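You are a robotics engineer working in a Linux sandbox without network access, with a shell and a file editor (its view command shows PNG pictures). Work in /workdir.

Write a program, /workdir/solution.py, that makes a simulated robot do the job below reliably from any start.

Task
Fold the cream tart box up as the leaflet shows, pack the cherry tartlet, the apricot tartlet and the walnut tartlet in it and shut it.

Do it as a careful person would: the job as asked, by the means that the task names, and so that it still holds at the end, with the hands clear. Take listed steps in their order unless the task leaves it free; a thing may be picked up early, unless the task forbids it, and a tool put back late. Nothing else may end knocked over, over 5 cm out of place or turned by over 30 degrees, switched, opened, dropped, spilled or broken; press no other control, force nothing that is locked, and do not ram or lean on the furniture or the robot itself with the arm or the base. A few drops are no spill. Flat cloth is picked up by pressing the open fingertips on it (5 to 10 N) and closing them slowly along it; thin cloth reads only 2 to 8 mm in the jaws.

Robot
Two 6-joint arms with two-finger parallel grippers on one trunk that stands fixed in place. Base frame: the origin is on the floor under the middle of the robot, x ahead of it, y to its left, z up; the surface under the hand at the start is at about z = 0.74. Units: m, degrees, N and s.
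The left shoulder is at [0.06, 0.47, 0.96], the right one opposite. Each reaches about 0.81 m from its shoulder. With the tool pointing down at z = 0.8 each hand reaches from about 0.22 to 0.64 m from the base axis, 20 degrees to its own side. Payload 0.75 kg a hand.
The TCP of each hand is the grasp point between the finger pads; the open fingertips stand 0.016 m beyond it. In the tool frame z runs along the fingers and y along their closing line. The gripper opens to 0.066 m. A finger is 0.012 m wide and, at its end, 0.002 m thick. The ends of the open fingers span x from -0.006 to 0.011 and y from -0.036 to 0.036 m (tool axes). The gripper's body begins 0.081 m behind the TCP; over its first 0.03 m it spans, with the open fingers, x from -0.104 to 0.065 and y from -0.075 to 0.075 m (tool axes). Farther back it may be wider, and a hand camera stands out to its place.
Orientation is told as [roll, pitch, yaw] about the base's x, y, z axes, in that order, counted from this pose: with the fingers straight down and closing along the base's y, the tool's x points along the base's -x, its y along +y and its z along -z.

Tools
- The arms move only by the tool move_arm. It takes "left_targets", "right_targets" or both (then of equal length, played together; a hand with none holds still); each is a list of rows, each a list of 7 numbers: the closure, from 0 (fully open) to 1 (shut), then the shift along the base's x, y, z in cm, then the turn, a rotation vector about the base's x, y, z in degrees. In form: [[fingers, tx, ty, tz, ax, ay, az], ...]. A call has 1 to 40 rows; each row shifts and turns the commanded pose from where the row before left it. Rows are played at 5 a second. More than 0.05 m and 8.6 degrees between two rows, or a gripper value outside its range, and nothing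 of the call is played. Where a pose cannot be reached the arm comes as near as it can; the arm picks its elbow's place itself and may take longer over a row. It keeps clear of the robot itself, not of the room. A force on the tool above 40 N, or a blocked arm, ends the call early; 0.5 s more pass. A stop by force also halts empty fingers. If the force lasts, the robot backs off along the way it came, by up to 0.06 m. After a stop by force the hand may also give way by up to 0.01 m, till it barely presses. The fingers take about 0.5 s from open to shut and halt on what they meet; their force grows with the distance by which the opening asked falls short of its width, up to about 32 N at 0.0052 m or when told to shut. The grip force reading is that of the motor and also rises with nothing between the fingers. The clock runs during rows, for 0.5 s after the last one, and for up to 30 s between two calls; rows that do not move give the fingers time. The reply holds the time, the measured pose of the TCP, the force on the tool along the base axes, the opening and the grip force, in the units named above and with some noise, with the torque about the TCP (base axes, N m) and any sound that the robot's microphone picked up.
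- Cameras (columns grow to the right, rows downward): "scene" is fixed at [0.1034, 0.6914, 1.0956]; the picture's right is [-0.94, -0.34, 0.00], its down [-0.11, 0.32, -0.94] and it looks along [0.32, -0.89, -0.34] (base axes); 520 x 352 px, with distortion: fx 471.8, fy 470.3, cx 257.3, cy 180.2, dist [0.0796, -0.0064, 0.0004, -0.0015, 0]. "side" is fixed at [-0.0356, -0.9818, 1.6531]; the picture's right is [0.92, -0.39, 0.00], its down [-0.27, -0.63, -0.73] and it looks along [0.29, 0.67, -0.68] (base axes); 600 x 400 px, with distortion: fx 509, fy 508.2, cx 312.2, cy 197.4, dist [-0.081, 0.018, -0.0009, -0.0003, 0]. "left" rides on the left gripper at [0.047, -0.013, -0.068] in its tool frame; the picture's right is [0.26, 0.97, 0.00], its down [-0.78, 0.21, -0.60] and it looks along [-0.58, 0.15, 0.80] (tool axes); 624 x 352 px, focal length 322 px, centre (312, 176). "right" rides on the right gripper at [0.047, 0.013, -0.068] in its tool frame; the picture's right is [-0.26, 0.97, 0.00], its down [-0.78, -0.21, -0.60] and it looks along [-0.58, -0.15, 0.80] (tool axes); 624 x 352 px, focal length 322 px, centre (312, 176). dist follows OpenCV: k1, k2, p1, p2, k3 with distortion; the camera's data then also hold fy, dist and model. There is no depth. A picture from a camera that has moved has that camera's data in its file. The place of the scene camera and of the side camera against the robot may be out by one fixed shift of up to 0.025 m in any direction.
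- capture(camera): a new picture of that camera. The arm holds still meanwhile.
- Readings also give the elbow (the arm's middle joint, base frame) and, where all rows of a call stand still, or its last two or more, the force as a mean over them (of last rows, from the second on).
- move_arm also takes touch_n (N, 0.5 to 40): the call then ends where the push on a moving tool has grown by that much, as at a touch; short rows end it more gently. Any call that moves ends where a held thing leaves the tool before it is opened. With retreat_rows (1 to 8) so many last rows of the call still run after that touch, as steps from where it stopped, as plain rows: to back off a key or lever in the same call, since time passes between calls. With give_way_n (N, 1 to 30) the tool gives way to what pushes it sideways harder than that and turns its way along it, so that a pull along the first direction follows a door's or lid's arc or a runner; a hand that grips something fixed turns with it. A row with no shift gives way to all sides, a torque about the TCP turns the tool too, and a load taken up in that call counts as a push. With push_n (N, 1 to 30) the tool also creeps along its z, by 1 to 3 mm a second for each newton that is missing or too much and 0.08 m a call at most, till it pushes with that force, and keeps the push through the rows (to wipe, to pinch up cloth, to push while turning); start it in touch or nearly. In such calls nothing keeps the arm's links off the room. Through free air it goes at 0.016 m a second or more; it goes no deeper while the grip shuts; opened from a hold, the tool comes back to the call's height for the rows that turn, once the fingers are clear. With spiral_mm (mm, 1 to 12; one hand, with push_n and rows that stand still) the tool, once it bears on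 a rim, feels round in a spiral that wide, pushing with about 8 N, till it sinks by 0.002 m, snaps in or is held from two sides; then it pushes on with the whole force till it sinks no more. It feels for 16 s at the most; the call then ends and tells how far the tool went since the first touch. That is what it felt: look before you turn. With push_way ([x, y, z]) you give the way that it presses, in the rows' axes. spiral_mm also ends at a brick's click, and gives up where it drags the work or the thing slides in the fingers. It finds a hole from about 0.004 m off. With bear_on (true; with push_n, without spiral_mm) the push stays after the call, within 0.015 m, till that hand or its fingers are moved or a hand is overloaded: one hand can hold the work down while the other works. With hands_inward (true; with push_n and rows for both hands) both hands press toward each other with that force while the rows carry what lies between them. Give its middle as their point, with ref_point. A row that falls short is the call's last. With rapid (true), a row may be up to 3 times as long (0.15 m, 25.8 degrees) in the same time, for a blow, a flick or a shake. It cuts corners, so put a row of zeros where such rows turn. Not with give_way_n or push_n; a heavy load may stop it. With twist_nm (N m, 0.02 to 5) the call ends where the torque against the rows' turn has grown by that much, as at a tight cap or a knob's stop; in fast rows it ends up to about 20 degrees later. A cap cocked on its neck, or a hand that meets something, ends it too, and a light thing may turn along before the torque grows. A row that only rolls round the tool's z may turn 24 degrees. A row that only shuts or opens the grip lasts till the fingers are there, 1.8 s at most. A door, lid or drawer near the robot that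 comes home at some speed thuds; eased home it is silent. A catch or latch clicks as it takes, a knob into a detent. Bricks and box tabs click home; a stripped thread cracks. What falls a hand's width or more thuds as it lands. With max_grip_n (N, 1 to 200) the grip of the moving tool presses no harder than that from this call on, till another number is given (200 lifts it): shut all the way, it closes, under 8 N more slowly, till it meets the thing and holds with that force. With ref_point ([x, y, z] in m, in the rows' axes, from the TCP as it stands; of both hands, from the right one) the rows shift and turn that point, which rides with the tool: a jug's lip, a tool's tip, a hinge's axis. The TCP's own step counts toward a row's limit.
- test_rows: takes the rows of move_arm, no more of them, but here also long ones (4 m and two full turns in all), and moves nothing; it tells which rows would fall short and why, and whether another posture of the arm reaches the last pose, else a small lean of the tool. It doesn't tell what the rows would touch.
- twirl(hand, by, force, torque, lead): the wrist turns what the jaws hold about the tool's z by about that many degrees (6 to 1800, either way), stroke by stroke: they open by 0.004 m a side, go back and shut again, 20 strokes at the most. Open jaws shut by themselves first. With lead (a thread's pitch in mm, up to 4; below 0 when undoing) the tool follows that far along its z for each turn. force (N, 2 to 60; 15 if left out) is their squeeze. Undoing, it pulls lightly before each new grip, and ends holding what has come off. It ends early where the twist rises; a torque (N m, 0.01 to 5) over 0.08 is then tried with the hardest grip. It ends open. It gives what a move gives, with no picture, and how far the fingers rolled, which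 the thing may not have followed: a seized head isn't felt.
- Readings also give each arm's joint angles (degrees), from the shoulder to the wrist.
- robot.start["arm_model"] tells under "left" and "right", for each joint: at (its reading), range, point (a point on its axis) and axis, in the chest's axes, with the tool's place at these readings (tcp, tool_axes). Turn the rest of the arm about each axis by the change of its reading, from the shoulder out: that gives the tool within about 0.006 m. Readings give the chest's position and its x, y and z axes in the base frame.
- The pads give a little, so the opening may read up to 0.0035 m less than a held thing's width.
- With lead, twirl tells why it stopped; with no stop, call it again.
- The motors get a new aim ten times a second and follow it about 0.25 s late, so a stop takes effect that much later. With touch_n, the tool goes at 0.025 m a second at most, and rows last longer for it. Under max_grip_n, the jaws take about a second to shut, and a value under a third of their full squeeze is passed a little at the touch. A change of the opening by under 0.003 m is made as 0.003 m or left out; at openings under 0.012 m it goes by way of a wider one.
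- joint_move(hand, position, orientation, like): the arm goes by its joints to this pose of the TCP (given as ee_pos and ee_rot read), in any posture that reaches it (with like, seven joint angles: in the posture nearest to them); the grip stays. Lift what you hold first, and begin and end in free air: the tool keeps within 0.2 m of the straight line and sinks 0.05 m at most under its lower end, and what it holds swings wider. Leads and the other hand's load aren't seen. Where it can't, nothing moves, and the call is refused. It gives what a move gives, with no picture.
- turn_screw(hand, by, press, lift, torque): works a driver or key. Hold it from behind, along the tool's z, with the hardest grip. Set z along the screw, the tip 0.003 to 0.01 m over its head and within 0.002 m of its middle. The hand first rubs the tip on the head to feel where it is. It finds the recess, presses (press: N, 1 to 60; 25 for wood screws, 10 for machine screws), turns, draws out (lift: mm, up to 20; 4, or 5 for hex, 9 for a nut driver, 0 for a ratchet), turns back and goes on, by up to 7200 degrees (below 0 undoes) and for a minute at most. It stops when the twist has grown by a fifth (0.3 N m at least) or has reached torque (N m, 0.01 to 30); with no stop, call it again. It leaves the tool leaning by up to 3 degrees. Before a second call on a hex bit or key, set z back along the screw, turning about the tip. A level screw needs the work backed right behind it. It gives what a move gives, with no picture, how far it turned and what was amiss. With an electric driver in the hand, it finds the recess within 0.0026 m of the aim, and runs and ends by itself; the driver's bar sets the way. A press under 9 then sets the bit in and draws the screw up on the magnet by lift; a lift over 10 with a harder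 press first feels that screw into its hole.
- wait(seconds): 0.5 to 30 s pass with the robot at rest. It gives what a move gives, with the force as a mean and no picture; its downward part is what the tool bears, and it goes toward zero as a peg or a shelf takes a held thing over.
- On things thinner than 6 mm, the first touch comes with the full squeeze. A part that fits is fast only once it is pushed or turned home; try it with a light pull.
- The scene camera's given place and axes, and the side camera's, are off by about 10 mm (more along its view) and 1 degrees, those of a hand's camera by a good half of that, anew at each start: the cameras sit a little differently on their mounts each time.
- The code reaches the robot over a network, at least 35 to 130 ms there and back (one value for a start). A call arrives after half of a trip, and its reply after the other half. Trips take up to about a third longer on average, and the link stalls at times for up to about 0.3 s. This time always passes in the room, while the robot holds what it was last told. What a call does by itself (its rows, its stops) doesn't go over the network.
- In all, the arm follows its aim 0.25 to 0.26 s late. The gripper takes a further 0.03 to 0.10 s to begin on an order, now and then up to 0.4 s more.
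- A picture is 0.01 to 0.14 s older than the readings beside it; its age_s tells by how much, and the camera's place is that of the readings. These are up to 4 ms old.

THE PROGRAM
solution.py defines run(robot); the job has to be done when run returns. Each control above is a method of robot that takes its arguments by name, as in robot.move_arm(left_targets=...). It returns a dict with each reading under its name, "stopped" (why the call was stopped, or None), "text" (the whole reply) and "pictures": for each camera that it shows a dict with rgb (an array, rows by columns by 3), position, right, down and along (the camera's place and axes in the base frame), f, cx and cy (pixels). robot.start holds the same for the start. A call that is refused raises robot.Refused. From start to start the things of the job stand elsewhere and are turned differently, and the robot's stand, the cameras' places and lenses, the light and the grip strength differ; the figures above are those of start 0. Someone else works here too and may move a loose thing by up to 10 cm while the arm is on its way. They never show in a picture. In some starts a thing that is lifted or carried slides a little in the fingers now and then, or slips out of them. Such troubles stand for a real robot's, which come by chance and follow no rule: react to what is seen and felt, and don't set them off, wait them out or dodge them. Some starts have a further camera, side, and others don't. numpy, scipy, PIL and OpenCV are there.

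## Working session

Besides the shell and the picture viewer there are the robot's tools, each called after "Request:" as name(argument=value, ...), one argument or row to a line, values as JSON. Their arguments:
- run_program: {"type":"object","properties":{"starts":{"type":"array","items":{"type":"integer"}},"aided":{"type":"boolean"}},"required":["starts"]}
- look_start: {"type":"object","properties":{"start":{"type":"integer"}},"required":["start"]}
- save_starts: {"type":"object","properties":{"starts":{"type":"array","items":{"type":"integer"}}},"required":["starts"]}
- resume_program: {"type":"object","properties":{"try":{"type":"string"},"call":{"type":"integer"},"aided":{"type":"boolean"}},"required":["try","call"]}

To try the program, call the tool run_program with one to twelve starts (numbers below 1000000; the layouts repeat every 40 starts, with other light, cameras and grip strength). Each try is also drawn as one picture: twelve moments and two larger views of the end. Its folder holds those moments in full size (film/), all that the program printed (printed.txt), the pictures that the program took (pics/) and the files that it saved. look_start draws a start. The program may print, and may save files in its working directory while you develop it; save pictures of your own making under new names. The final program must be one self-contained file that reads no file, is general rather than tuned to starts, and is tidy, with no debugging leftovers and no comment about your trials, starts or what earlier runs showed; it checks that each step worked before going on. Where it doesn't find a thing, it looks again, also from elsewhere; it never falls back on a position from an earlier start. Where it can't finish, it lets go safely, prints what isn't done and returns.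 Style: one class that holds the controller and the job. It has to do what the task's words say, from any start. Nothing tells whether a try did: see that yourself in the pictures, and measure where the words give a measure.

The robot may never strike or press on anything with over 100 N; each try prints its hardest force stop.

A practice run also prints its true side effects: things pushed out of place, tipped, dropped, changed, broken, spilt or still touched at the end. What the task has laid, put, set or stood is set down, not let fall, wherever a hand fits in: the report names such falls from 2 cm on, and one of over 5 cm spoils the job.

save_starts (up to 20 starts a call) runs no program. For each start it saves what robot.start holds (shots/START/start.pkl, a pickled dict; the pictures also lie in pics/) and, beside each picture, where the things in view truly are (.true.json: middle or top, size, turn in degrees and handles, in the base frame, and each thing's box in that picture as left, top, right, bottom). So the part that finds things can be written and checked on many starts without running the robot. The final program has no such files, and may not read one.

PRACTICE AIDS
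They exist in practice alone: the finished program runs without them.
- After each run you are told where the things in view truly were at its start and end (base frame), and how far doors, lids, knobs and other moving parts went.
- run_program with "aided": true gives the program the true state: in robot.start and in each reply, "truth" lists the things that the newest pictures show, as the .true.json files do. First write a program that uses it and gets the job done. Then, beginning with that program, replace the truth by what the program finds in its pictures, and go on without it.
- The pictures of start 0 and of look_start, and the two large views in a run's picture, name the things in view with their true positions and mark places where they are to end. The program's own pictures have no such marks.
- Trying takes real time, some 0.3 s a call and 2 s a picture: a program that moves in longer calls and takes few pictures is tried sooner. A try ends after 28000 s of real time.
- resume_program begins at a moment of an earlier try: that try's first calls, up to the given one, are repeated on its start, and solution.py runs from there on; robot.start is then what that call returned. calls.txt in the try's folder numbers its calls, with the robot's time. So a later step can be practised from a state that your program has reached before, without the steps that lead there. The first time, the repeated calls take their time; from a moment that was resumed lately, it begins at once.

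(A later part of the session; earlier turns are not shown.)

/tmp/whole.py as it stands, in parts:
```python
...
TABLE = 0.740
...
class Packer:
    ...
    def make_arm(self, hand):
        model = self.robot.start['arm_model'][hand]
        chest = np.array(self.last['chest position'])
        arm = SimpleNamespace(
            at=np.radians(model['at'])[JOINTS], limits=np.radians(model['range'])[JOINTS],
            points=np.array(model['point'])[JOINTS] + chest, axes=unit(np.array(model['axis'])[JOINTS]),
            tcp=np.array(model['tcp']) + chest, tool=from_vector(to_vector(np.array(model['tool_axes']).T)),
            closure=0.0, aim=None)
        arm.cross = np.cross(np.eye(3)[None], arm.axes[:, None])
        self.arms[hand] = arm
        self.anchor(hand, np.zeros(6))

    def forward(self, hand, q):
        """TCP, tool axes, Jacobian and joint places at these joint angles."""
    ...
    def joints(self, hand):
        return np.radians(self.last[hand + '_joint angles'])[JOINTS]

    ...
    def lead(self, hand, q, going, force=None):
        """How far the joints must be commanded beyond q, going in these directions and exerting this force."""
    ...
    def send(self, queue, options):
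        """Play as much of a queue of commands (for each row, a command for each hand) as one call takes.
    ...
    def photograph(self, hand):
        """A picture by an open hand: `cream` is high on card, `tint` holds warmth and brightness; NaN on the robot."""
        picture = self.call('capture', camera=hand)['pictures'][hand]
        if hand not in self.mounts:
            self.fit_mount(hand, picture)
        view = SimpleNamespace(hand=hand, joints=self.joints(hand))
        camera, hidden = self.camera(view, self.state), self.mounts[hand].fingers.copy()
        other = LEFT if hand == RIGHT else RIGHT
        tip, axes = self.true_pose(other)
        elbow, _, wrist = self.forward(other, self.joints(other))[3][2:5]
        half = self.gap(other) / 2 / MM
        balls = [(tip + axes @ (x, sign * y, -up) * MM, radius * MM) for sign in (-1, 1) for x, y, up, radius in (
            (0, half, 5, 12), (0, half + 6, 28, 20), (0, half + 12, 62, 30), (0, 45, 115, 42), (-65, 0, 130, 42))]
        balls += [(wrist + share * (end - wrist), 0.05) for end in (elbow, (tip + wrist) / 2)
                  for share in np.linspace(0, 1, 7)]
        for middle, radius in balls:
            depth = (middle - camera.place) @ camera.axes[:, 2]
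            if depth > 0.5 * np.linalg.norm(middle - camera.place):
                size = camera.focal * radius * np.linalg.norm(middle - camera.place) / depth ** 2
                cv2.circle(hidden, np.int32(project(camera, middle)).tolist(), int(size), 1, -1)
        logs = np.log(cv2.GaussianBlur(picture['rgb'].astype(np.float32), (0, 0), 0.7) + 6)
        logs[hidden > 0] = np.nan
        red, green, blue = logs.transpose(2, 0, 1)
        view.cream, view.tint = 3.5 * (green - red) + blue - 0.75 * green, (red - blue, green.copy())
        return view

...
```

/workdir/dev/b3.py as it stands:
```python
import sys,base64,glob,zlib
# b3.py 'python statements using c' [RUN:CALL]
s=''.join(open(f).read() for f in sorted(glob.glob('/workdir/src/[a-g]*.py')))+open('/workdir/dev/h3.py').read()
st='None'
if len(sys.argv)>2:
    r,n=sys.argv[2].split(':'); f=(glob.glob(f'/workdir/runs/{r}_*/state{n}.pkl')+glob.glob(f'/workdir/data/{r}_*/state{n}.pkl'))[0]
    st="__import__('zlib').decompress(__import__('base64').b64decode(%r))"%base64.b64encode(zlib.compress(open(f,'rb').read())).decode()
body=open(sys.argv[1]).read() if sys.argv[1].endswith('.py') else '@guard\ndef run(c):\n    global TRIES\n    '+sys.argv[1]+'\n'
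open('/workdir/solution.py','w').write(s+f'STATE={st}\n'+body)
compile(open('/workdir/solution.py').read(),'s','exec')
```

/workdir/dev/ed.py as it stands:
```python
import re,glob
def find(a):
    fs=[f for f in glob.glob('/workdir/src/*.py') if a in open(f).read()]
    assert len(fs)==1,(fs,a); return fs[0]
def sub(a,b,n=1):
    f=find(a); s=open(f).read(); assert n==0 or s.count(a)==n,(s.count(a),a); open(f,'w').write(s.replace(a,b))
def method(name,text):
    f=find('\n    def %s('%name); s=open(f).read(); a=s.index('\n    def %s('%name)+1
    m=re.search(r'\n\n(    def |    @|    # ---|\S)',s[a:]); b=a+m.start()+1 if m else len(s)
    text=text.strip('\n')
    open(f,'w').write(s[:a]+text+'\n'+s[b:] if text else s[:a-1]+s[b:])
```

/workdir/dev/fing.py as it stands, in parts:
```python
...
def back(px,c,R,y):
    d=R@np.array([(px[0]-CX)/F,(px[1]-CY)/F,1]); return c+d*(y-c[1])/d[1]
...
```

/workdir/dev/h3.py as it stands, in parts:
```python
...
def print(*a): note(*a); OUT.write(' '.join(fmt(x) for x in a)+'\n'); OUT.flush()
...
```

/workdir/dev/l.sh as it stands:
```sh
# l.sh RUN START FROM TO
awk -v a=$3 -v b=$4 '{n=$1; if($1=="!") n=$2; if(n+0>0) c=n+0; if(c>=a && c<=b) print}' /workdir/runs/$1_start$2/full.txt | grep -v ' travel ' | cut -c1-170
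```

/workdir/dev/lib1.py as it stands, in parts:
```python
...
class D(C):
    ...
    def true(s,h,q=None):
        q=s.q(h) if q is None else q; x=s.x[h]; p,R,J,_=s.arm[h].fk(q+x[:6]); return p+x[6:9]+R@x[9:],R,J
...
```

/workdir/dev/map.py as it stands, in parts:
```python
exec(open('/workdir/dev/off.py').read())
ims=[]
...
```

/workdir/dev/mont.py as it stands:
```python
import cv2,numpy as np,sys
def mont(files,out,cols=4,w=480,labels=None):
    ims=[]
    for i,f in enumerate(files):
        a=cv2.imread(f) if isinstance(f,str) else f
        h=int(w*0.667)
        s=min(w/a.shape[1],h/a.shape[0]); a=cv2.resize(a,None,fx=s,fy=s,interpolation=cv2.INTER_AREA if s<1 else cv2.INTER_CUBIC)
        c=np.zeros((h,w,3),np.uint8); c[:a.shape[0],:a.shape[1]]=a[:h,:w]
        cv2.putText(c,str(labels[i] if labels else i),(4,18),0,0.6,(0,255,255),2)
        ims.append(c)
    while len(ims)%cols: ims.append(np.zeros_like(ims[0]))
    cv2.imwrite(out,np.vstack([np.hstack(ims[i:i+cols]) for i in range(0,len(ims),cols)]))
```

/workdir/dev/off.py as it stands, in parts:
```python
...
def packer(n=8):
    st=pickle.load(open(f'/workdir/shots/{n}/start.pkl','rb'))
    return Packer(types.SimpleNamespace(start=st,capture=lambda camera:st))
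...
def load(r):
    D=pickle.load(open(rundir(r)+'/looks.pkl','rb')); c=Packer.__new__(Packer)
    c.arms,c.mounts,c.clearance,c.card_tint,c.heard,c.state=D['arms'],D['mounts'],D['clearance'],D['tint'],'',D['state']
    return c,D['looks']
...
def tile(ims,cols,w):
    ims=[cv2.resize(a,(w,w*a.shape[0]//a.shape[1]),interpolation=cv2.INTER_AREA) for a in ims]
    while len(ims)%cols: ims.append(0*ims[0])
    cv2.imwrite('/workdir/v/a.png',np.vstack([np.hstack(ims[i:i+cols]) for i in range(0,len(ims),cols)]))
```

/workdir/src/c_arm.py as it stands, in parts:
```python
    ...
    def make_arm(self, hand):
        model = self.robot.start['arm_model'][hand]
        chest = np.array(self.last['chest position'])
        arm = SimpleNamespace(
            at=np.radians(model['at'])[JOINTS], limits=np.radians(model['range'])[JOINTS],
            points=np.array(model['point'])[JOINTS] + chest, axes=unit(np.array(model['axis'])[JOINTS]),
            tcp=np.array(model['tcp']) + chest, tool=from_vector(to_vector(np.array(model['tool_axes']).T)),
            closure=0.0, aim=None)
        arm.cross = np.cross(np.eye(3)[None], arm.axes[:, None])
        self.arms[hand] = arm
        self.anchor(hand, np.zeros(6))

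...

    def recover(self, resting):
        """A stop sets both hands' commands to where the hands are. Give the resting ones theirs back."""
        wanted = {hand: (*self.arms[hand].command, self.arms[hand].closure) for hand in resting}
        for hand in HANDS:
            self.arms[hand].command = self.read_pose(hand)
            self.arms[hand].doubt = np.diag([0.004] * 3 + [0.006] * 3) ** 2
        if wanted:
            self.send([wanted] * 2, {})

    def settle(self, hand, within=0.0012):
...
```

View /workdir/v/a.png

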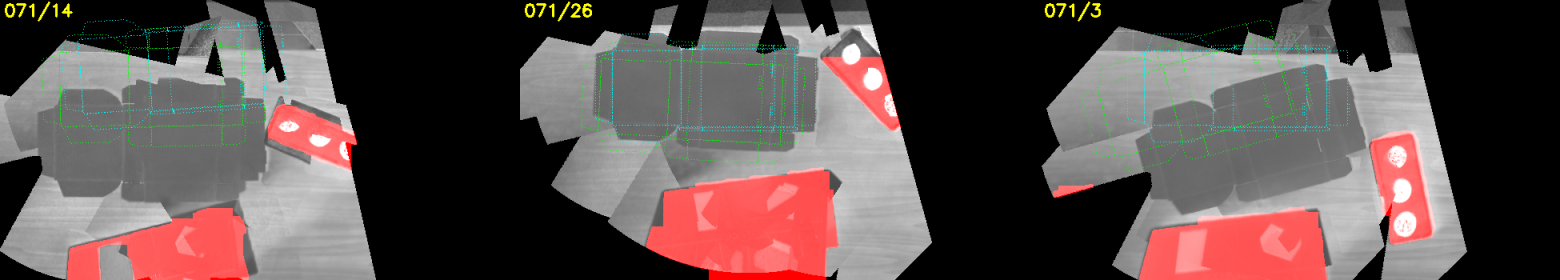

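```bash
cd /workdir; python3 - <<'E'
import json
L=json.load(open('dev/lay.json')); print(type(L), len(L)); k=list(L)[0] if isinstance(L,dict) else 0; print(json.dumps(L[k])[:1200])
import glob
f=glob.glob('shots/14/pics/*.true.json'); print(f)
seen={}
for g in f:
    d=json.load(open(g)); d=d if isinstance(d,list) else d.get('things',d)
    for t in d:
        if 'box' not in t['name']: seen[t['name']]=t
for t in seen.values(): print(t)
E
ls shots | wc -l; cat runs/071_start8/printed.txt | head -30; sh dev/l.sh 071 14 17 62
```

```text
<class 'dict'> 40
{"box": [0.328, -0.128, -25.769327624338715], "tray": [0.402, 0.194, 62.0], "tarts": [[0.473, 0.152], [0.402, 0.194], [0.332, 0.237]]}
['shots/14/pics/000_side.true.json', 'shots/14/pics/000_scene.true.json', 'shots/14/pics/000_right.true.json', 'shots/14/pics/000_left.true.json']
{'name': 'cherry tartlet', 'centre': [0.476, 0.182, 0.754], 'size': [0.05, 0.05, 0.019], 'yaw': 159.0, 'tilt': 0, 'foot_top_z': [0.745, 0.764], 'box': [325, 153, 370, 195]}
{'name': 'apricot tartlet', 'centre': [0.443, 0.107, 0.754], 'size': [0.05, 0.05, 0.019], 'yaw': -161.0, 'tilt': 0, 'foot_top_z': [0.745, 0.764], 'box': [261, 111, 311, 159]}
{'name': 'walnut tartlet', 'centre': [0.41, 0.032, 0.754], 'size': [0.05, 0.05, 0.019], 'yaw': -121.0, 'tilt': 0, 'foot_top_z': [0.745, 0.764], 'box': [183, 61, 240, 116]}
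{'name': 'black baking tray', 'centre': [0.443, 0.107, 0.746], 'size': [0.11, 0.26, 0.012], 'yaw': 159.0, 'tilt': 0, 'foot_top_z': [0.74, 0.752], 'box': [146, 9, 406, 215]}
40
S0 @17 t48 [452 -236 1] err[-9 2 0] 
19 LOOK r  126/126 [-3.7 -0.3 0.2] 
20 come_down r [-1 -61 13] e [-1 -1 0] F [0 0 2] g 39.9 | [4 0 0]  
21 drag_blan r [-134 -58 3] e [-2 -2 0] F [7 1 5] g 40.7 | [-80 4 -1]  
22 lift_off r [1 -60 53] e [1 0 0] F [-2 1 -3] g 39.9 | [51 3 -1]  
24 LOOK r  203/203 [-2.5 -2 -0.2] 
26 LOOK r  82/82 [-3 -0.3 0] 
27 come_down r [129 -118 12] e [-1 -1 -1] F [1 -1 2] g 47.1 | [3 0 0]  
28 pinch_up r [130 -116 3] e [0 1 -1] F [-6 -2 3] g 46.7 | [3 0 0]  
29 pinch_up r [115 -118 3] e [-2 -1 -1] F [7 2 -3] g 47.1 | [-4 1 -1]  
  ! 30 stopped in row 18 (right hand): the held thing left the tool; the commanded pose is now th  
32 pinch_up r [95 -120 3] e [-15 -3 -13] F [2 -1 2] g 0.0 | [3 1 -3]  fs=6
33 pinch_up r [113 -118 12] e [1 -1 0] F [-1 -1 0] g 0.0 | [3 2 -2]  
34 pinch_up r [117 -117 41] e [5 0 7] F [-1 1 -3] g 0.0 | [3 2 -2]  
36 LOOK r  91/92 [-2.2 0.4 -0.1] 
While trying to raise the far side: the far side still lies flat.
37 withdraw r [132 -48 124] e [4 4 4] F [-1 0 -3] g 66.1 | [2 0 0]  
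41 LOOK r  175/175 [-2.2 -3.7 0.1] fs-2~1
44 LOOK r  79/79 [-2.4 -1.6 0.2] 
45 come_down r [131 -117 12] e [0 0 -1] F [1 0 2] g 47.1 | [2 2 0]  
46 pinch_up r [132 -116 4] e [2 1 0] F [-5 -1 2] g 47.1 | [2 2 0]  
47 pinch_up r [115 -117 3] e [-2 0 -1] F [7 0 -3] g 47.1 | [-3 3 -1]  
48 pinch_up r [105 -119 15] e [-4 -2 -1] F [-4 -3 24] g 43.3 | [-5 5 -4]  fs=40
50 pinch_up r [115 -117 13] e [3 0 2] F [-1 -1 2] g 56.6 | [-13 -3 1]  fs=20
51 pinch_up r [115 -117 35] e [4 0 1] F [1 1 -3] g 65.7 | [-15 -3 1]  
53 LOOK r  79/82 [-1.2 -1 -0.2] fs+2~1
54 come_down r [120 -51 18] e [0 -1 -1] F [1 1 1] g 65.7 | [1 1 0]  
55 bend_side r [77 -51 27] e [3 -1 3] F [1 -1 5] g 1.9 | [9 0 -3]  fs=136
57 bend_side r [105 -50 38] e [4 0 4] F [-3 -3 4] g 1.9 | [5 -2 0]  fs=84
58 carry_box r [148 -66 37] e [0 3 3] F [-5 0 4] g 1.9 | [57 -1 -10]  fs=82
59 let_go r [112 -52 75] e [2 1 2] F [0 0 -3] g 29.6 | [4 -1 -1]  fs=80
61 LOOK r  181/182 [-2.3 -3.2 0.3] 
S1 @61 t149 [405 -238 -11] err[-2 -3 0] fs=80
```

```bash
cd /workdir; cat > /tmp/t.py <<'E'
exec(open('/workdir/dev/off.py').read())
G=np.dstack(np.meshgrid(np.arange(0.1,0.8,0.004),np.arange(-0.45,0.45,0.0047),indexing='ij')); P=np.dstack([G,np.full(G.shape[:2],TABLE)])
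ims=[]
for n in range(40):
    p=pickle.load(open(f'shots/{n}/start.pkl','rb'))['pictures']['scene']
    R=np.column_stack([p['right'],p['down'],p['along']]); l=(P-p['position'])@R
    px=cv2.projectPoints(l.reshape(-1,3),np.zeros(3),np.zeros(3),np.array([[p['f'],0,p['cx']],[0,p['fy'],p['cy']],[0,0,1]]),np.array(p['dist']))[0].reshape(*G.shape)
    im=cv2.remap(np.array(p['rgb'])[...,::-1].copy(),px.astype(np.float32),None,cv2.INTER_LINEAR); im=(255*(im/255.)**0.7).astype(np.uint8)
    for x in (0.2,0.24,0.5,0.6): im[int((x-0.1)/0.004),::4]=(0,255,0)
    cv2.putText(im,str(n),(2,170),0,0.5,(0,255,255),1); ims.append(im)
tile(ims,8,192)
E
python3 /tmp/t.py
```

```text
(no output)
```

View /workdir/v/a.png

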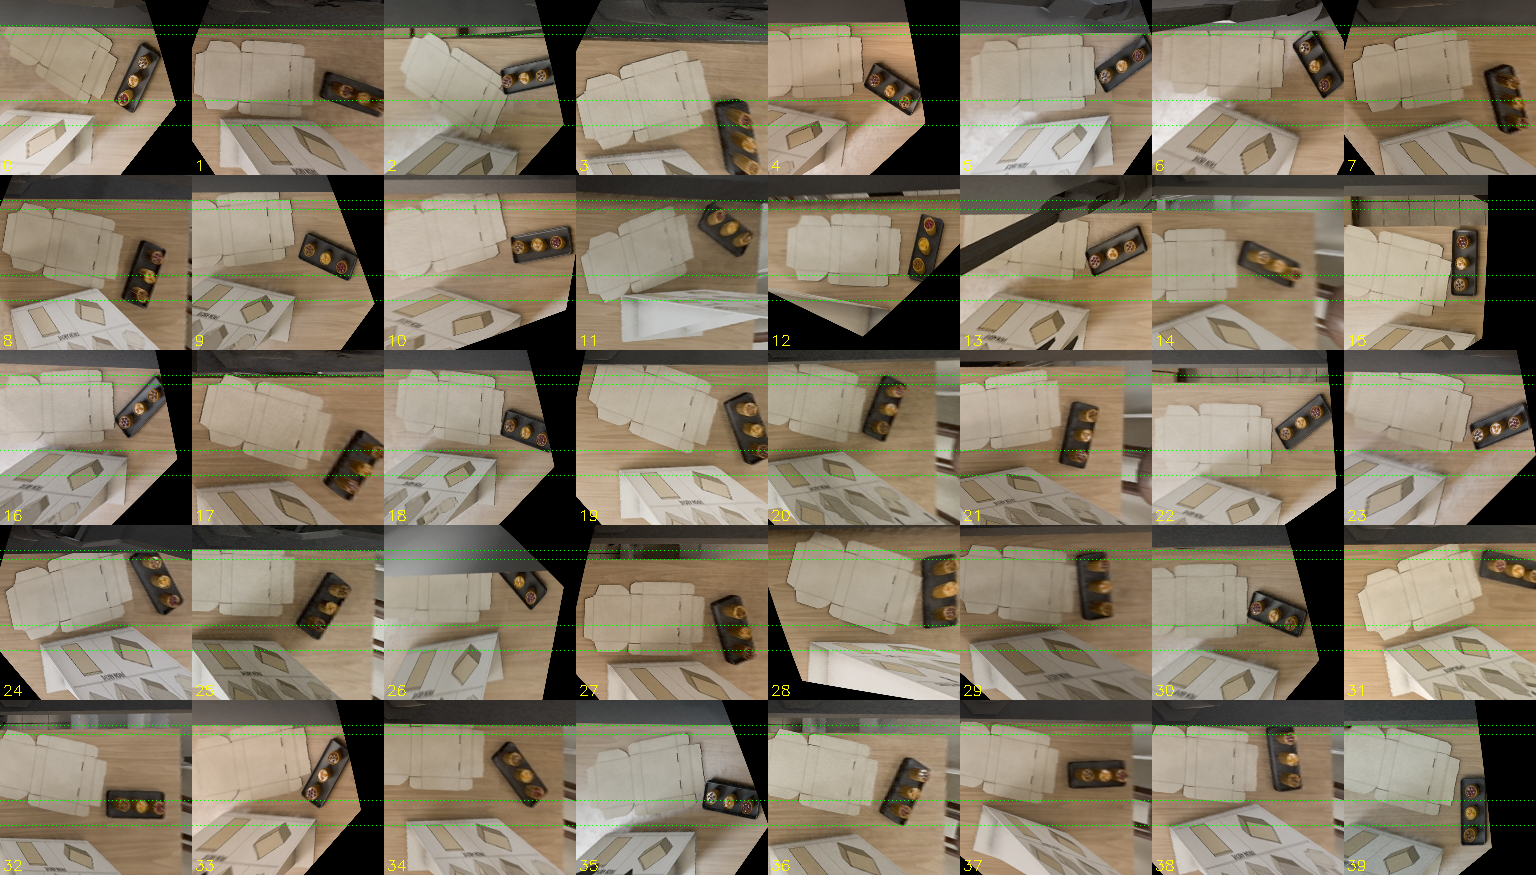

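```bash
cd /workdir; for s in 3 8 26; do grep -A1 -h drag_blan runs/071_start$s/full.txt; done; grep -h pinch_up runs/071_start{8,26}/full.txt | cut -c1-120; sh dev/l.sh 071 8 259 376 | grep -v -E "settle|come_down"
```

```text
22 drag_blan r [-143 -162 2] e [-4 0 -1] F [5 4 4] g 40.3 | [-83 -67 -1]  
23 lift_off r [1 -61 53] e [1 -1 0] F [0 0 -3] g 40.0 | [60 34 -1]  
--
44 drag_blan r [-40 -87 2] e [-3 0 -1] F [4 4 6] g 40.3 | [-24 -15 0]  LID=-0
45 lift_off r [3 -60 54] e [3 0 1] F [-1 -1 -3] g 40.0 | [14 11 0]  
--
65 drag_blan r [44 -59 2] e [-2 3 -1] F [-9 0 15] g 41.4 | [39 6 0]  
66 lift_off r [2 -58 54] e [2 2 1] F [1 -1 -2] g 40.0 | [-4 5 0]  
21 drag_blan r [6 -168 4] e [-3 0 1] F [1 8 7] g 39.7 | [15 -82 -1]  
22 lift_off r [0 -59 53] e [0 1 0] F [0 -1 -3] g 40.1 | [10 24 -1]  
23 drag_blan r [26 -82 4] e [-4 7 1] F [-9 4 18] g 40.9 | [22 -21 0]  
24 lift_off r [1 -60 52] e [1 0 -1] F [-1 -1 -3] g 39.9 | [-3 1 0]  
28 pinch_up r [130 -118 4] e [-1 -1 0] F [-1 0 8] g 46.5 | [5 3 0]  
29 pinch_up r [116 -117 4] e [-1 0 0] F [8 4 -2] g 47.1 | [0 4 0]  
30 pinch_up r [109 -120 15] e [-1 -3 -1] F [-1 -2 23] g 43.3 | [1 7 -3]  fs=35 fbe=-2
32 pinch_up r [117 -119 13] e [4 -2 1] F [-3 -3 7] g 56.4 | [-4 3 -1]  fs=19
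33 pinch_up r [113 -115 34] e [1 2 0] F [1 1 -4] g 65.9 | [-9 3 -1]  fbe=0
47 pinch_up r [-131 112 2] e [0 0 -1] F [-1 -4 1] g 46.5 | [5 4 1]  
48 pinch_up r [-115 111 2] e [2 -1 -1] F [-3 -6 3] g 46.5 | [10 3 -1]  
49 pinch_up r [-110 112 17] e [-1 0 1] F [-8 -8 25] g 43.9 | [11 3 -1] 1 ns=33 nfe=8
51 pinch_up r [-115 113 15] e [-3 1 3] F [-1 0 1] g 56.6 | [13 4 -1]  ns=16 nfe=6
52 pinch_up r [-111 113 34] e [1 1 0] F [-3 -2 -3] g 65.5 | [15 4 -1]  nfe=1
32 pinch_up r [129 -119 4] e [-1 -2 1] F [-4 -2 8] g 46.5 | [0 -4 -1]  
33 pinch_up r [117 -118 4] e [1 -1 0] F [7 1 -1] g 47.3 | [-4 -4 -1]  
34 pinch_up r [111 -121 15] e [-1 -4 -1] F [-3 -3 26] g 43.4 | [0 2 -4]  fs=35 fbe=-2
36 pinch_up r [120 -118 14] e [5 -1 3] F [-3 -1 2] g 56.3 | [-6 -4 -1]  fs=18 fbe=-0
37 pinch_up r [115 -118 33] e [0 -1 -1] F [4 2 -4] g 66.1 | [-11 -5 -2]  
51 pinch_up r [-130 110 3] e [0 -2 0] F [1 -1 5] g 46.9 | [-1 -5 -1]  
52 pinch_up r [-113 111 3] e [4 -1 0] F [-3 -5 2] g 46.9 | [5 -7 -2]  
53 pinch_up r [-108 113 17] e [0 1 1] F [-10 -10 28] g 44.1 | [7 -7 -1] 1 BW=-2 ns=33 nfe=10
55 pinch_up r [-113 115 15] e [-3 3 3] F [-1 1 3] g 56.7 | [9 -6 -2]  BW=0 fs=80 ns=16 nfe=1
56 pinch_up r [-108 112 33] e [2 0 -1] F [4 5 -4] g 65.5 | [11 -6 -3]  
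259 LOOK l  212/218 [-5.8 -2.4 -0.4] WT+7~2 IW-6~2
S7 @259 t562 [326 -90 1] err[-6 -2 0] FW=90 WT=83(+7) IW=96(-6) fs=89 ffe=90 ns=89 nfe=90
261 LOOK l  27/27 [-5.8 -2.9 -0.4] WT+7~2 IW-6~2
262 take_fron l [0 90 27] e [0 1 -1] F [0 -1 2] g 39.7 | [6 3 0]  
263 grip_card l [0 88 28] e [0 -1 0] F [-3 6 1] g 8.4 | [7 2 1]  
264 carry_box l [1 132 27] e [0 0 -1] F [3 -7 -4] g 8.4 | [7 46 0]  
266 LOOK r  104/113 [-2.9 0.1 -0.2] WT+7~2 IW-7~2
267 raise_lid r [1 -354 46] e [1 -1 1] F [-3 0 3] g 65.7 | [3 0 0]  
268 raise_lid l [-6 93 28] e [-2 1 -2] F [3 -3 -6] g 8.4 | [0 5 0] 16 IW=98 LID=-6
269 raise_lid r [1 -308 40] e [1 -2 0] F [1 -2 2] g 65.7 | [0 6 0] 16 
270 raise_lid l [-3 85 27] e [1 1 -1] F [-3 6 3] g 8.4 | [4 0 1]  LID=5
270 raise_lid r [-2 -307 44] e [-2 0 -1] F [4 -1 -5] g 65.9 | [4 0 1]  
271 let_go l [-4 83 68] e [0 -2 1] F [1 0 -3] g 30.4 | [4 0 1] 1 
273 LOOK l  43/46 [-6.8 -3.3 0.1] WT+8~2 IW-7~2 BW+4~2 LID-4~0
274 hold_down l [0 32 83] e [0 2 -1] F [0 0 2] g 0.0 | [7 3 0] 1 
277 hold_down l [0 30 2] e [0 0 -2] F [-1 0 14] g 0.0 | [7 3 0]  
278 raise_lid r [0 21 220] e [0 -2 -1] F [-3 -7 -2] g 30.2 | [7 3 0]  BW=91 LID=30 FL=2 fbe=90
280 raise_lid r [0 -291 209] e [0 -1 -2] F [-1 0 -4] g 65.9 | [7 3 0]  BW=42 fbe=87
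282 LOOK r  162/197 [-6.5 -2.8 -0.3] WT+8~2 IW-7~2 BW+2~1 LID-19~1 fbe-2~1
S8 @282 t614 [328 -46 1] err[-7 -3 0] WT=82(+8) IW=97(-7) BW=42 LID=30(-19)
284 LOOK r  119/130 [-5.7 -3 -0.4] WT+8~2 IW-7~2 BW+3~1 LID-20~1
285 roll_in r [120 -204 147] e [0 1 0] F [2 0 2] g 45.0 | [6 3 0]  LID=13
286 grip_card r [120 -204 148] e [0 1 1] F [-7 -1 0] g 2.3 | [6 3 0]  
287 roll_in r [71 -196 154] e [1 -2 -1] F [5 3 -2] g 2.3 | [6 3 0]  LID=11 FL=-19 fw=146
289 roll_in r [93 -184 162] e [-1 -1 0] F [-7 -4 0] g 2.1 | [6 3 0]  FL=-6 fw=88
290 let_go r [94 -192 202] e [-1 1 1] F [-1 -1 -4] g 20.1 | [6 3 0]  
292 LOOK r  166/205 [-6.5 -4.1 -0.1] WT+8~2 IW-7~2 BW+5~1 LID-6~1 FL+6~0 fbe-2~1
S9 @292 t654 [328 -46 0] err[-6 -4 0] WT=82(+8) IW=97(-7) BW=42(+5) LID=12(-6) FL=-6(+6) fw=87
294 LOOK r BAD 106/177 [-6.1 -5.5 0] WT+8~2 IW-7~2 BW+5~1 LID-6~1 FL+6~0
While trying to fold the near wing in: the box is not as it was.
295 withdraw l [-6 59 61] e [0 0 1] F [3 -5 -3] g 16.0 | [6 8 0]  
296 withdraw r [-163 -276 231] e [0 0 -1] F [0 2 -3] g 65.9 | [6 8 0]  
300 LOOK r  160/199 [-6 -5.6 -0.1] WT+8~2 IW-7~2 BW+6~1 LID-6~1 FL+6~0
303 LOOK l  39/44 [-4.5 -4.9 0] WT+8~2 IW-7~2 BW+6~1 LID-6~1 FL+6~0 fw+2~1
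304 hold_down l [0 31 83] e [0 1 -1] F [0 0 1] g 0.0 | [5 5 0]  
307 hold_down l [-1 30 4] e [-1 0 0] F [-2 1 15] g 0.0 | [5 5 0]  
309 LOOK r  114/170 [-4.2 -5 0.2] WT+8~2 IW-7~2 BW+5~1 LID-5~1 FL+3~1
310 roll_in r [-119 -208 145] e [1 -1 0] F [-3 -4 0] g 45.0 | [4 5 0]  
311 grip_card r [-121 -207 146] e [-1 0 1] F [-1 -1 0] g 2.1 | [4 5 0]  
312 roll_in r [-68 -196 154] e [1 1 1] F [3 1 0] g 2.5 | [3 4 0]  FL=-12 nw=145
314 roll_in r [-96 -186 162] e [-2 0 0] F [1 2 1] g 2.1 | [3 4 0]  FL=-8 nw=89
315 let_go r [-94 -197 201] e [0 0 1] F [-1 0 -3] g 20.1 | [3 4 0]  nw=86
317 LOOK r  151/178 [-3.7 -3.8 -0.3] WT+8~2 IW-7~12 BW+6~1 LID-7~1 FL+5~1
S10 @317 t744 [327 -43 0] err[-4 -4 0] WT=82(+8) IW=97(-7) BW=39(+6) LID=12(-7) FL=-8(+5) nw=86
319 LOOK r  105/124 [-3.3 -3 -0.3] WT+8~2 IW-7~12 BW+5~1 LID-7~1 FL+5~1
320 roll_in r [0 -250 184] e [0 1 0] F [1 -1 2] g 45.0 | [3 3 0]  
321 grip_card r [-2 -250 182] e [-2 1 -2] F [1 1 1] g 2.5 | [3 3 0]  FL=-5
322 roll_in r [0 -261 135] e [0 1 0] F [-5 -4 1] g 2.1 | [3 3 0]  LID=13 FL=104
324 roll_in r [0 -272 144] e [0 2 0] F [4 4 0] g 2.1 | [3 3 0]  LID=12 FL=62
325 let_go r [0 -268 185] e [0 0 1] F [-1 -1 -3] g 19.9 | [3 3 0]  
327 LOOK r BAD 101/223 [-2.7 0.8 0.3] WT+8~2 IW-7~12 BW+17~4 LID-7~3 FL+6~12
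329 LOOK r  237/259 [-1.7 -4.7 -0.6] WT+8~2 IW-7~12 BW+7~1 LID-7~1 FL+3~1
S11 @329 t789 [327 -43 0] err[-2 -5 -1] WT=82(+8) IW=97(-7) BW=24(+7) LID=12(-7) FL=61(+3)
331 LOOK l  27/27 [-2.6 -6.6 -0.9] WT+8~2 IW-8~12 BW+6~1 LID-6~1 FL+3~1
333 LOOK l  0/0 [-2.6 -6.6 -0.9] WT+8~2 IW-8~12 BW+6~1 LID-6~1 FL+3~1
336 pack_tart l [245 251 9] e [-2 1 -1] F [0 2 2] g 65.9 | [3 7 1]  
337 pack_tart l [247 250 11] e [0 0 1] F [-6 4 1] g 46.5 | [3 7 1]  
341 pack_tart l [37 -32 6] e [-1 3 -2] F [-4 7 5] g 46.5 | [3 7 1]  
342 pack_tart l [40 -35 7] e [2 0 -1] F [-4 8 1] g 61.6 | [3 7 1]  
343 pack_tart l [40 -36 89] e [2 -1 1] F [1 -1 -3] g 61.6 | [3 7 1]  
While trying to pack tartlet 1: the left arm cannot reach there.
344 withdraw l [37 -9 146] e [2 3 -2] F [5 -9 0] g 65.9 | [3 7 1]  
348 LOOK r  156/170 [-5.7 0.1 -0.3] WT+8~2 IW-8~12 BW+6~1 LID-6~1 FL+3~1
350 LOOK r  281/314 [-5.5 -0.1 -0.4] WT+8~2 IW-7~9 BW+5~1 LID-5~1 FL+3~1
352 LOOK r  169/199 [-5.3 0.1 -0.4] WT+8~2 IW-7~5 BW+5~1 LID-5~1 FL+3~1
354 LOOK r  155/170 [-5.2 0 -0.3] WT+8~2 IW-7~5 BW+4~1 LID-5~1 FL+3~1
357 LOOK l  25/25 [-4.9 -0.9 -0.3] WT+8~2 IW-7~5 BW+5~1 LID-5~1 FL+3~1 fbe+2~1
359 LOOK l  0/0 [-4.9 -0.9 -0.3] WT+8~2 IW-7~5 BW+5~1 LID-5~1 FL+3~1 fbe+2~1
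364 pack_tart l [173 277 9] e [-1 0 -1] F [-1 0 2] g 65.9 | [5 1 0]  
365 pack_tart l [177 277 11] e [3 0 1] F [0 0 2] g 42.9 | [5 1 0]  
371 pack_tart l [41 -38 21] e [3 -3 13] F [-1 3 12] g 42.8 | [6 -2 0]  
372 pack_tart l [38 -34 4] e [0 1 -4] F [-2 3 2] g 61.7 | [6 -2 0]  
373 pack_tart l [37 -36 90] e [-1 -1 2] F [0 -1 -3] g 61.7 | [6 -2 0]  
375 LOOK l  162/175 [-5.9 0.7 -0.4] WT+8~2 IW-7~5 BW+4~1 LID-5~1 FL+3~1
S12 @375 t883 [326 -42 1] err[-6 1 0] WT=82(+8) IW=97(-7) BW=25(+4) LID=11(-5) FL=61(+3)
```

```bash
cd /workdir; PYTHONPATH=dev python3 - <<'E'
from ed import *
method('recover','''
    def recover(self, resting):
        """A stop sets both hands' commands to where the hands are. Give the resting ones theirs back."""
        wanted = {hand: (*self.arms[hand].command, self.arms[hand].closure) for hand in resting}
        for hand in HANDS:
            self.anchor(hand)
        if wanted:
            self.send([wanted] * 2, {})
''')
method('anchor','''
    def anchor(self, hand):
        """Take the commanded pose to be the one that holds the arm where it is."""
        arm, q = self.arms[hand], self.joints(hand)
        arm.command = self.forward(hand, q + self.lead(hand, q, 0))[:2]
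        arm.doubt = np.diag([0.004] * 3 + [0.006] * 3) ** 2
''')
sub("            closure=0.0, aim=None)","            closure=0.0, aim=None, going=np.zeros(6))")
sub("self.anchor(hand, np.zeros(6))","self.anchor(hand)",0)
E
python3 dev/b3.py 'c.job(0)'
```

```text
(no output)
```

Request:
run_program(
  starts=[15,2,27,31,22,12,39,4,30,20],
  aided=true,
)

```text
start 15: the program ran to its end; ended at 38 s after 17 calls; force stops 0; side effects: none; picture: runs/072_start15/film.png
truly, at the start (base frame, m): cream tart box middle [0.47, -0.164, 0.741], turned 167.0 degrees; cherry tartlet middle [0.348, 0.122, 0.754], turned -93.0 degrees; cream tart box inside top [0.47, -0.165, 0.743], turned 167.0 degrees; apricot tartlet middle [0.43, 0.114, 0.754], turned -53.0 degrees; walnut tartlet middle [0.511, 0.105, 0.754], turned -13.0 degrees; cream tart box right back ear middle [0.325, -0.249, 0.741], turned to 0.0 degrees (shut 90.0, open 0.0); cream tart box right side middle [0.35, -0.136, 0.741], turned to 0.0 degrees (shut 90.0, open 0.0); cream tart box back wall middle [0.444, -0.277, 0.741], turned to -0.0 degrees (shut 90.0, open 0.0); cream tart box right lid wing middle [0.308, -0.364, 0.741], turned to 0.0 degrees (shut 90.0, open 0.0); black baking tray middle [0.43, 0.114, 0.746], turned -93.0 degrees; cream tart box lid middle [0.419, -0.386, 0.741], turned to 0.0 degrees (shut 90.0, open 0.0); cream tart box right front ear middle [0.377, -0.022, 0.741], turned to -0.0 degrees (shut 90.0, open 0.0); cream tart box front wall middle [0.496, -0.05, 0.741], turned to -0.0 degrees (shut 90.0, open 0.0); cream tart box left back ear middle [0.563, -0.304, 0.741], turned to 0.0 degrees (shut 90.0, open 0.0); cream tart box left side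 middle [0.589, -0.191, 0.741], turned to 0.0 degrees (shut 90.0, open 0.0); cream tart box wall top middle [0.502, -0.022, 0.741], turned to -0.0 degrees (shut 90.0, open 0.0)
truly, at the end (base frame, m): cream tart box middle [0.47, -0.164, 0.741], turned 167.0 degrees; cherry tartlet middle [0.348, 0.122, 0.754], turned -93.0 degrees; cream tart box inside top [0.47, -0.165, 0.743], turned 167.0 degrees; apricot tartlet middle [0.43, 0.114, 0.754], turned -53.0 degrees; walnut tartlet middle [0.511, 0.105, 0.754], turned -13.0 degrees; cream tart box right back ear middle [0.325, -0.249, 0.741], turned to 0.0 degrees (shut 90.0, open 0.0); cream tart box right lid wing middle [0.308, -0.364, 0.741], turned to 0.0 degrees (shut 90.0, open 0.0); cream tart box back wall middle [0.444, -0.277, 0.741], turned to -0.0 degrees (shut 90.0, open 0.0); cream tart box lid middle [0.419, -0.386, 0.741], turned to 0.0 degrees (shut 90.0, open 0.0); cream tart box right side middle [0.35, -0.136, 0.741], turned to 0.0 degrees (shut 90.0, open 0.0); cream tart box lid flap middle [0.395, -0.49, 0.741], turned to 0.0 degrees (shut 90.0, open 0.0); black baking tray middle [0.43, 0.114, 0.746], turned -93.0 degrees; cream tart box left lid wing middle [0.528, -0.414, 0.741], turned to 0.0 degrees (shut 90.0, open 0.0); cream tart box left back ear middle [0.563, -0.304, 0.741], turned to 0.0 degrees (shut 90.0, open 0.0); cream tart box right front ear middle [0.377, -0.022, 0.741], turned to -0.0 degrees (shut 90.0, open 0.0); cream tart box left side middle [0.589, -0.191, 0.741], turned to 0.0 degrees (shut 90.0, open 0.0)
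truly, parts that move: cream tart box right back ear turns from 90 (shut) to 0 (open) degrees: 0 at the start, 0 to 0 on the way, 0 at the end; cream tart box right side turns from 90 (shut) to 0 (open) degrees: 0 at the start, 0 to 0 on the way, 0 at the end; cream tart box back wall turns from 90 (shut) to 0 (open) degrees: -0 at the start, -0 to -0 on the way, -0 at the end; cream tart box right lid wing turns from 90 (shut) to 0 (open) degrees: 0 at the start, 0 to 0 on the way, 0 at the end; cream tart box lid turns from 90 (shut) to 0 (open) degrees: 0 at the start, 0 to 0 on the way, 0 at the end; cream tart box right front ear turns from 90 (shut) to 0 (open) degrees: -0 at the start, -0 to -0 on the way, -0 at the end; cream tart box front wall turns from 90 (shut) to 0 (open) degrees: -0 at the start, -0 to -0 on the way, -0 at the end; cream tart box left back ear turns from 90 (shut) to 0 (open) degrees: 0 at the start, 0 to 0 on the way, 0 at the end

start 2: the program ran to its end; ended at 34 s after 17 calls; force stops 0; side effects: none; picture: runs/072_start2/film.png
truly, at the start (base frame, m): cream tart box middle [0.457, -0.129, 0.741], turned 152.0 degrees; cherry tartlet middle [0.397, 0.121, 0.754], turned 10.0 degrees; cream tart box inside top [0.456, -0.13, 0.743], turned 152.0 degrees; apricot tartlet middle [0.386, 0.202, 0.754], turned 50.0 degrees; walnut tartlet middle [0.376, 0.284, 0.754], turned 90.0 degrees; black baking tray middle [0.386, 0.202, 0.746], turned 10.0 degrees; cream tart box right front ear middle [0.404, 0.032, 0.741], turned to -0.0 degrees (shut 90.0, open 0.0); cream tart box right back ear middle [0.294, -0.174, 0.741], turned to 0.0 degrees (shut 90.0, open 0.0); cream tart box right side middle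 [0.349, -0.071, 0.741], turned to 0.0 degrees (shut 90.0, open 0.0); cream tart box back wall middle [0.402, -0.232, 0.741], turned to -0.0 degrees (shut 90.0, open 0.0); cream tart box right lid wing middle [0.249, -0.28, 0.741], turned to 0.0 degrees (shut 90.0, open 0.0); cream tart box inner wall middle [0.539, 0.024, 0.741], turned to -0.0 degrees (shut 90.0, open 0.0); cream tart box lid middle [0.349, -0.33, 0.741], turned to 0.0 degrees (shut 90.0, open 0.0); cream tart box wall top middle [0.526, -0.001, 0.741], turned to -0.0 degrees (shut 90.0, open 0.0); cream tart box front wall middle [0.512, -0.026, 0.741], turned to -0.0 degrees (shut 90.0, open 0.0); cream tart box left back ear middle [0.51, -0.289, 0.741], turned to 0.0 degrees (shut 90.0, open 0.0)
truly, at the end (base frame, m): cream tart box middle [0.457, -0.129, 0.741], turned 152.0 degrees; cherry tartlet middle [0.397, 0.121, 0.754], turned 10.0 degrees; cream tart box inside top [0.456, -0.13, 0.743], turned 152.0 degrees; apricot tartlet middle [0.386, 0.202, 0.754], turned 50.0 degrees; walnut tartlet middle [0.376, 0.284, 0.754], turned 90.0 degrees; cream tart box right lid wing middle [0.249, -0.28, 0.741], turned to 0.0 degrees (shut 90.0, open 0.0); cream tart box lid middle [0.349, -0.33, 0.741], turned to 0.0 degrees (shut 90.0, open 0.0); black baking tray middle [0.386, 0.202, 0.746], turned 10.0 degrees; cream tart box back wall middle [0.402, -0.232, 0.741], turned to -0.0 degrees (shut 90.0, open 0.0); cream tart box right back ear middle [0.294, -0.174, 0.741], turned to 0.0 degrees (shut 90.0, open 0.0); cream tart box lid flap middle [0.299, -0.425, 0.741], turned to 0.0 degrees (shut 90.0, open 0.0); cream tart box left lid wing middle [0.447, -0.386, 0.741], turned to 0.0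 degrees (shut 90.0, open 0.0); cream tart box left back ear middle [0.51, -0.289, 0.741], turned to 0.0 degrees (shut 90.0, open 0.0); cream tart box right side middle [0.349, -0.071, 0.741], turned to 0.0 degrees (shut 90.0, open 0.0); cream tart box left side middle [0.565, -0.187, 0.741], turned to 0.0 degrees (shut 90.0, open 0.0); cream tart box right front ear middle [0.404, 0.032, 0.741], turned to -0.0 degrees (shut 90.0, open 0.0)
truly, parts that move: cream tart box right front ear turns from 90 (shut) to 0 (open) degrees: -0 at the start, -0 to -0 on the way, -0 at the end; cream tart box right back ear turns from 90 (shut) to 0 (open) degrees: 0 at the start, 0 to 0 on the way, 0 at the end; cream tart box right side turns from 90 (shut) to 0 (open) degrees: 0 at the start, 0 to 0 on the way, 0 at the end; cream tart box back wall turns from 90 (shut) to 0 (open) degrees: -0 at the start, -0 to -0 on the way, -0 at the end; cream tart box right lid wing turns from 90 (shut) to 0 (open) degrees: 0 at the start, 0 to 0 on the way, 0 at the end; cream tart box inner wall turns from 90 (shut) to 0 (open) degrees: -0 at the start, -0 to -0 on the way, -0 at the end; cream tart box lid turns from 90 (shut) to 0 (open) degrees: 0 at the start, 0 to 0 on the way, 0 at the end; cream tart box wall top turns from 90 (shut) to 0 (open) degrees: -0 at the start, -0 to -0 on the way, -0 at the end

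start 27: the program ran to its end; ended at 41 s after 19 calls; force stops 0; side effects: none; picture: runs/072_start27/film.png
truly, at the start (base frame, m): cream tart box middle [0.469, -0.057, 0.741], turned 180.0 degrees; cherry tartlet middle [0.585, 0.293, 0.754], turned 111.0 degrees; cream tart box inside top [0.469, -0.059, 0.743], turned 180.0 degrees; apricot tartlet middle [0.507, 0.268, 0.754], turned 151.0 degrees; walnut tartlet middle [0.429, 0.243, 0.754], turned -169.0 degrees; cream tart box right side middle [0.346, -0.057, 0.741], turned to 0.0 degrees (shut 90.0, open 0.0); cream tart box right back ear middle [0.346, -0.173, 0.741], turned to 0.0 degrees (shut 90.0, open 0.0); cream tart box right front ear middle [0.347, 0.061, 0.741], turned to -0.0 degrees (shut 90.0, open 0.0); cream tart box back wall middle [0.468, -0.174, 0.741], turned to -0.0 degrees (shut 90.0, open 0.0); cream tart box front wall middle [0.469, 0.06, 0.741], turned to -0.0 degrees (shut 90.0, open 0.0); cream tart box wall top middle [0.469, 0.088, 0.741], turned to -0.0 degrees (shut 90.0, open 0.0); cream tart box inner wall middle [0.469, 0.116, 0.741], turned to 0.0 degrees (shut 90.0, open 0.0); cream tart box right lid wing middle [0.355, -0.288, 0.741], turned to 0.0 degrees (shut 90.0, open 0.0); cream tart box left side middle [0.591, -0.058, 0.741], turned to 0.0 degrees (shut 90.0, open 0.0); cream tart box lid middle [0.467, -0.286, 0.741], turned to 0.0 degrees (shut 90.0, open 0.0); cream tart box left back ear middle [0.59, -0.174, 0.741], turned to 0.0 degrees (shut 90.0, open 0.0)
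truly, at the end (base frame, m): cream tart box middle [0.469, -0.057, 0.741], turned 180.0 degrees; cherry tartlet middle [0.585, 0.293, 0.754], turned 111.0 degrees; cream tart box inside top [0.469, -0.059, 0.743], turned 180.0 degrees; apricot tartlet middle [0.507, 0.268, 0.754], turned 151.0 degrees; walnut tartlet middle [0.429, 0.243, 0.754], turned -169.0 degrees; cream tart box right lid wing middle [0.355, -0.288, 0.741], turned to 0.0 degrees (shut 90.0, open 0.0); cream tart box right back ear middle [0.346, -0.173, 0.741], turned to 0.0 degrees (shut 90.0, open 0.0); cream tart box lid middle [0.467, -0.286, 0.741], turned to 0.0 degrees (shut 90.0, open 0.0); cream tart box lid flap middle [0.467, -0.393, 0.741], turned to 0.0 degrees (shut 90.0, open 0.0); black baking tray middle [0.507, 0.268, 0.746], turned 111.0 degrees; cream tart box back wall middle [0.468, -0.174, 0.741], turned to -0.0 degrees (shut 90.0, open 0.0); cream tart box right front ear middle [0.347, 0.061, 0.741], turned to -0.0 degrees (shut 90.0, open 0.0); cream tart box inner wall middle [0.469, 0.116, 0.741], turned to 0.0 degrees (shut 90.0, open 0.0); cream tart box right side middle [0.346, -0.057, 0.741], turned to 0.0 degrees (shut 90.0, open 0.0); cream tart box wall top middle [0.469, 0.088, 0.741], turned to -0.0 degrees (shut 90.0, open 0.0); cream tart box left lid wing middle [0.58, -0.289, 0.741], turned to 0.0 degrees (shut 90.0, open 0.0)
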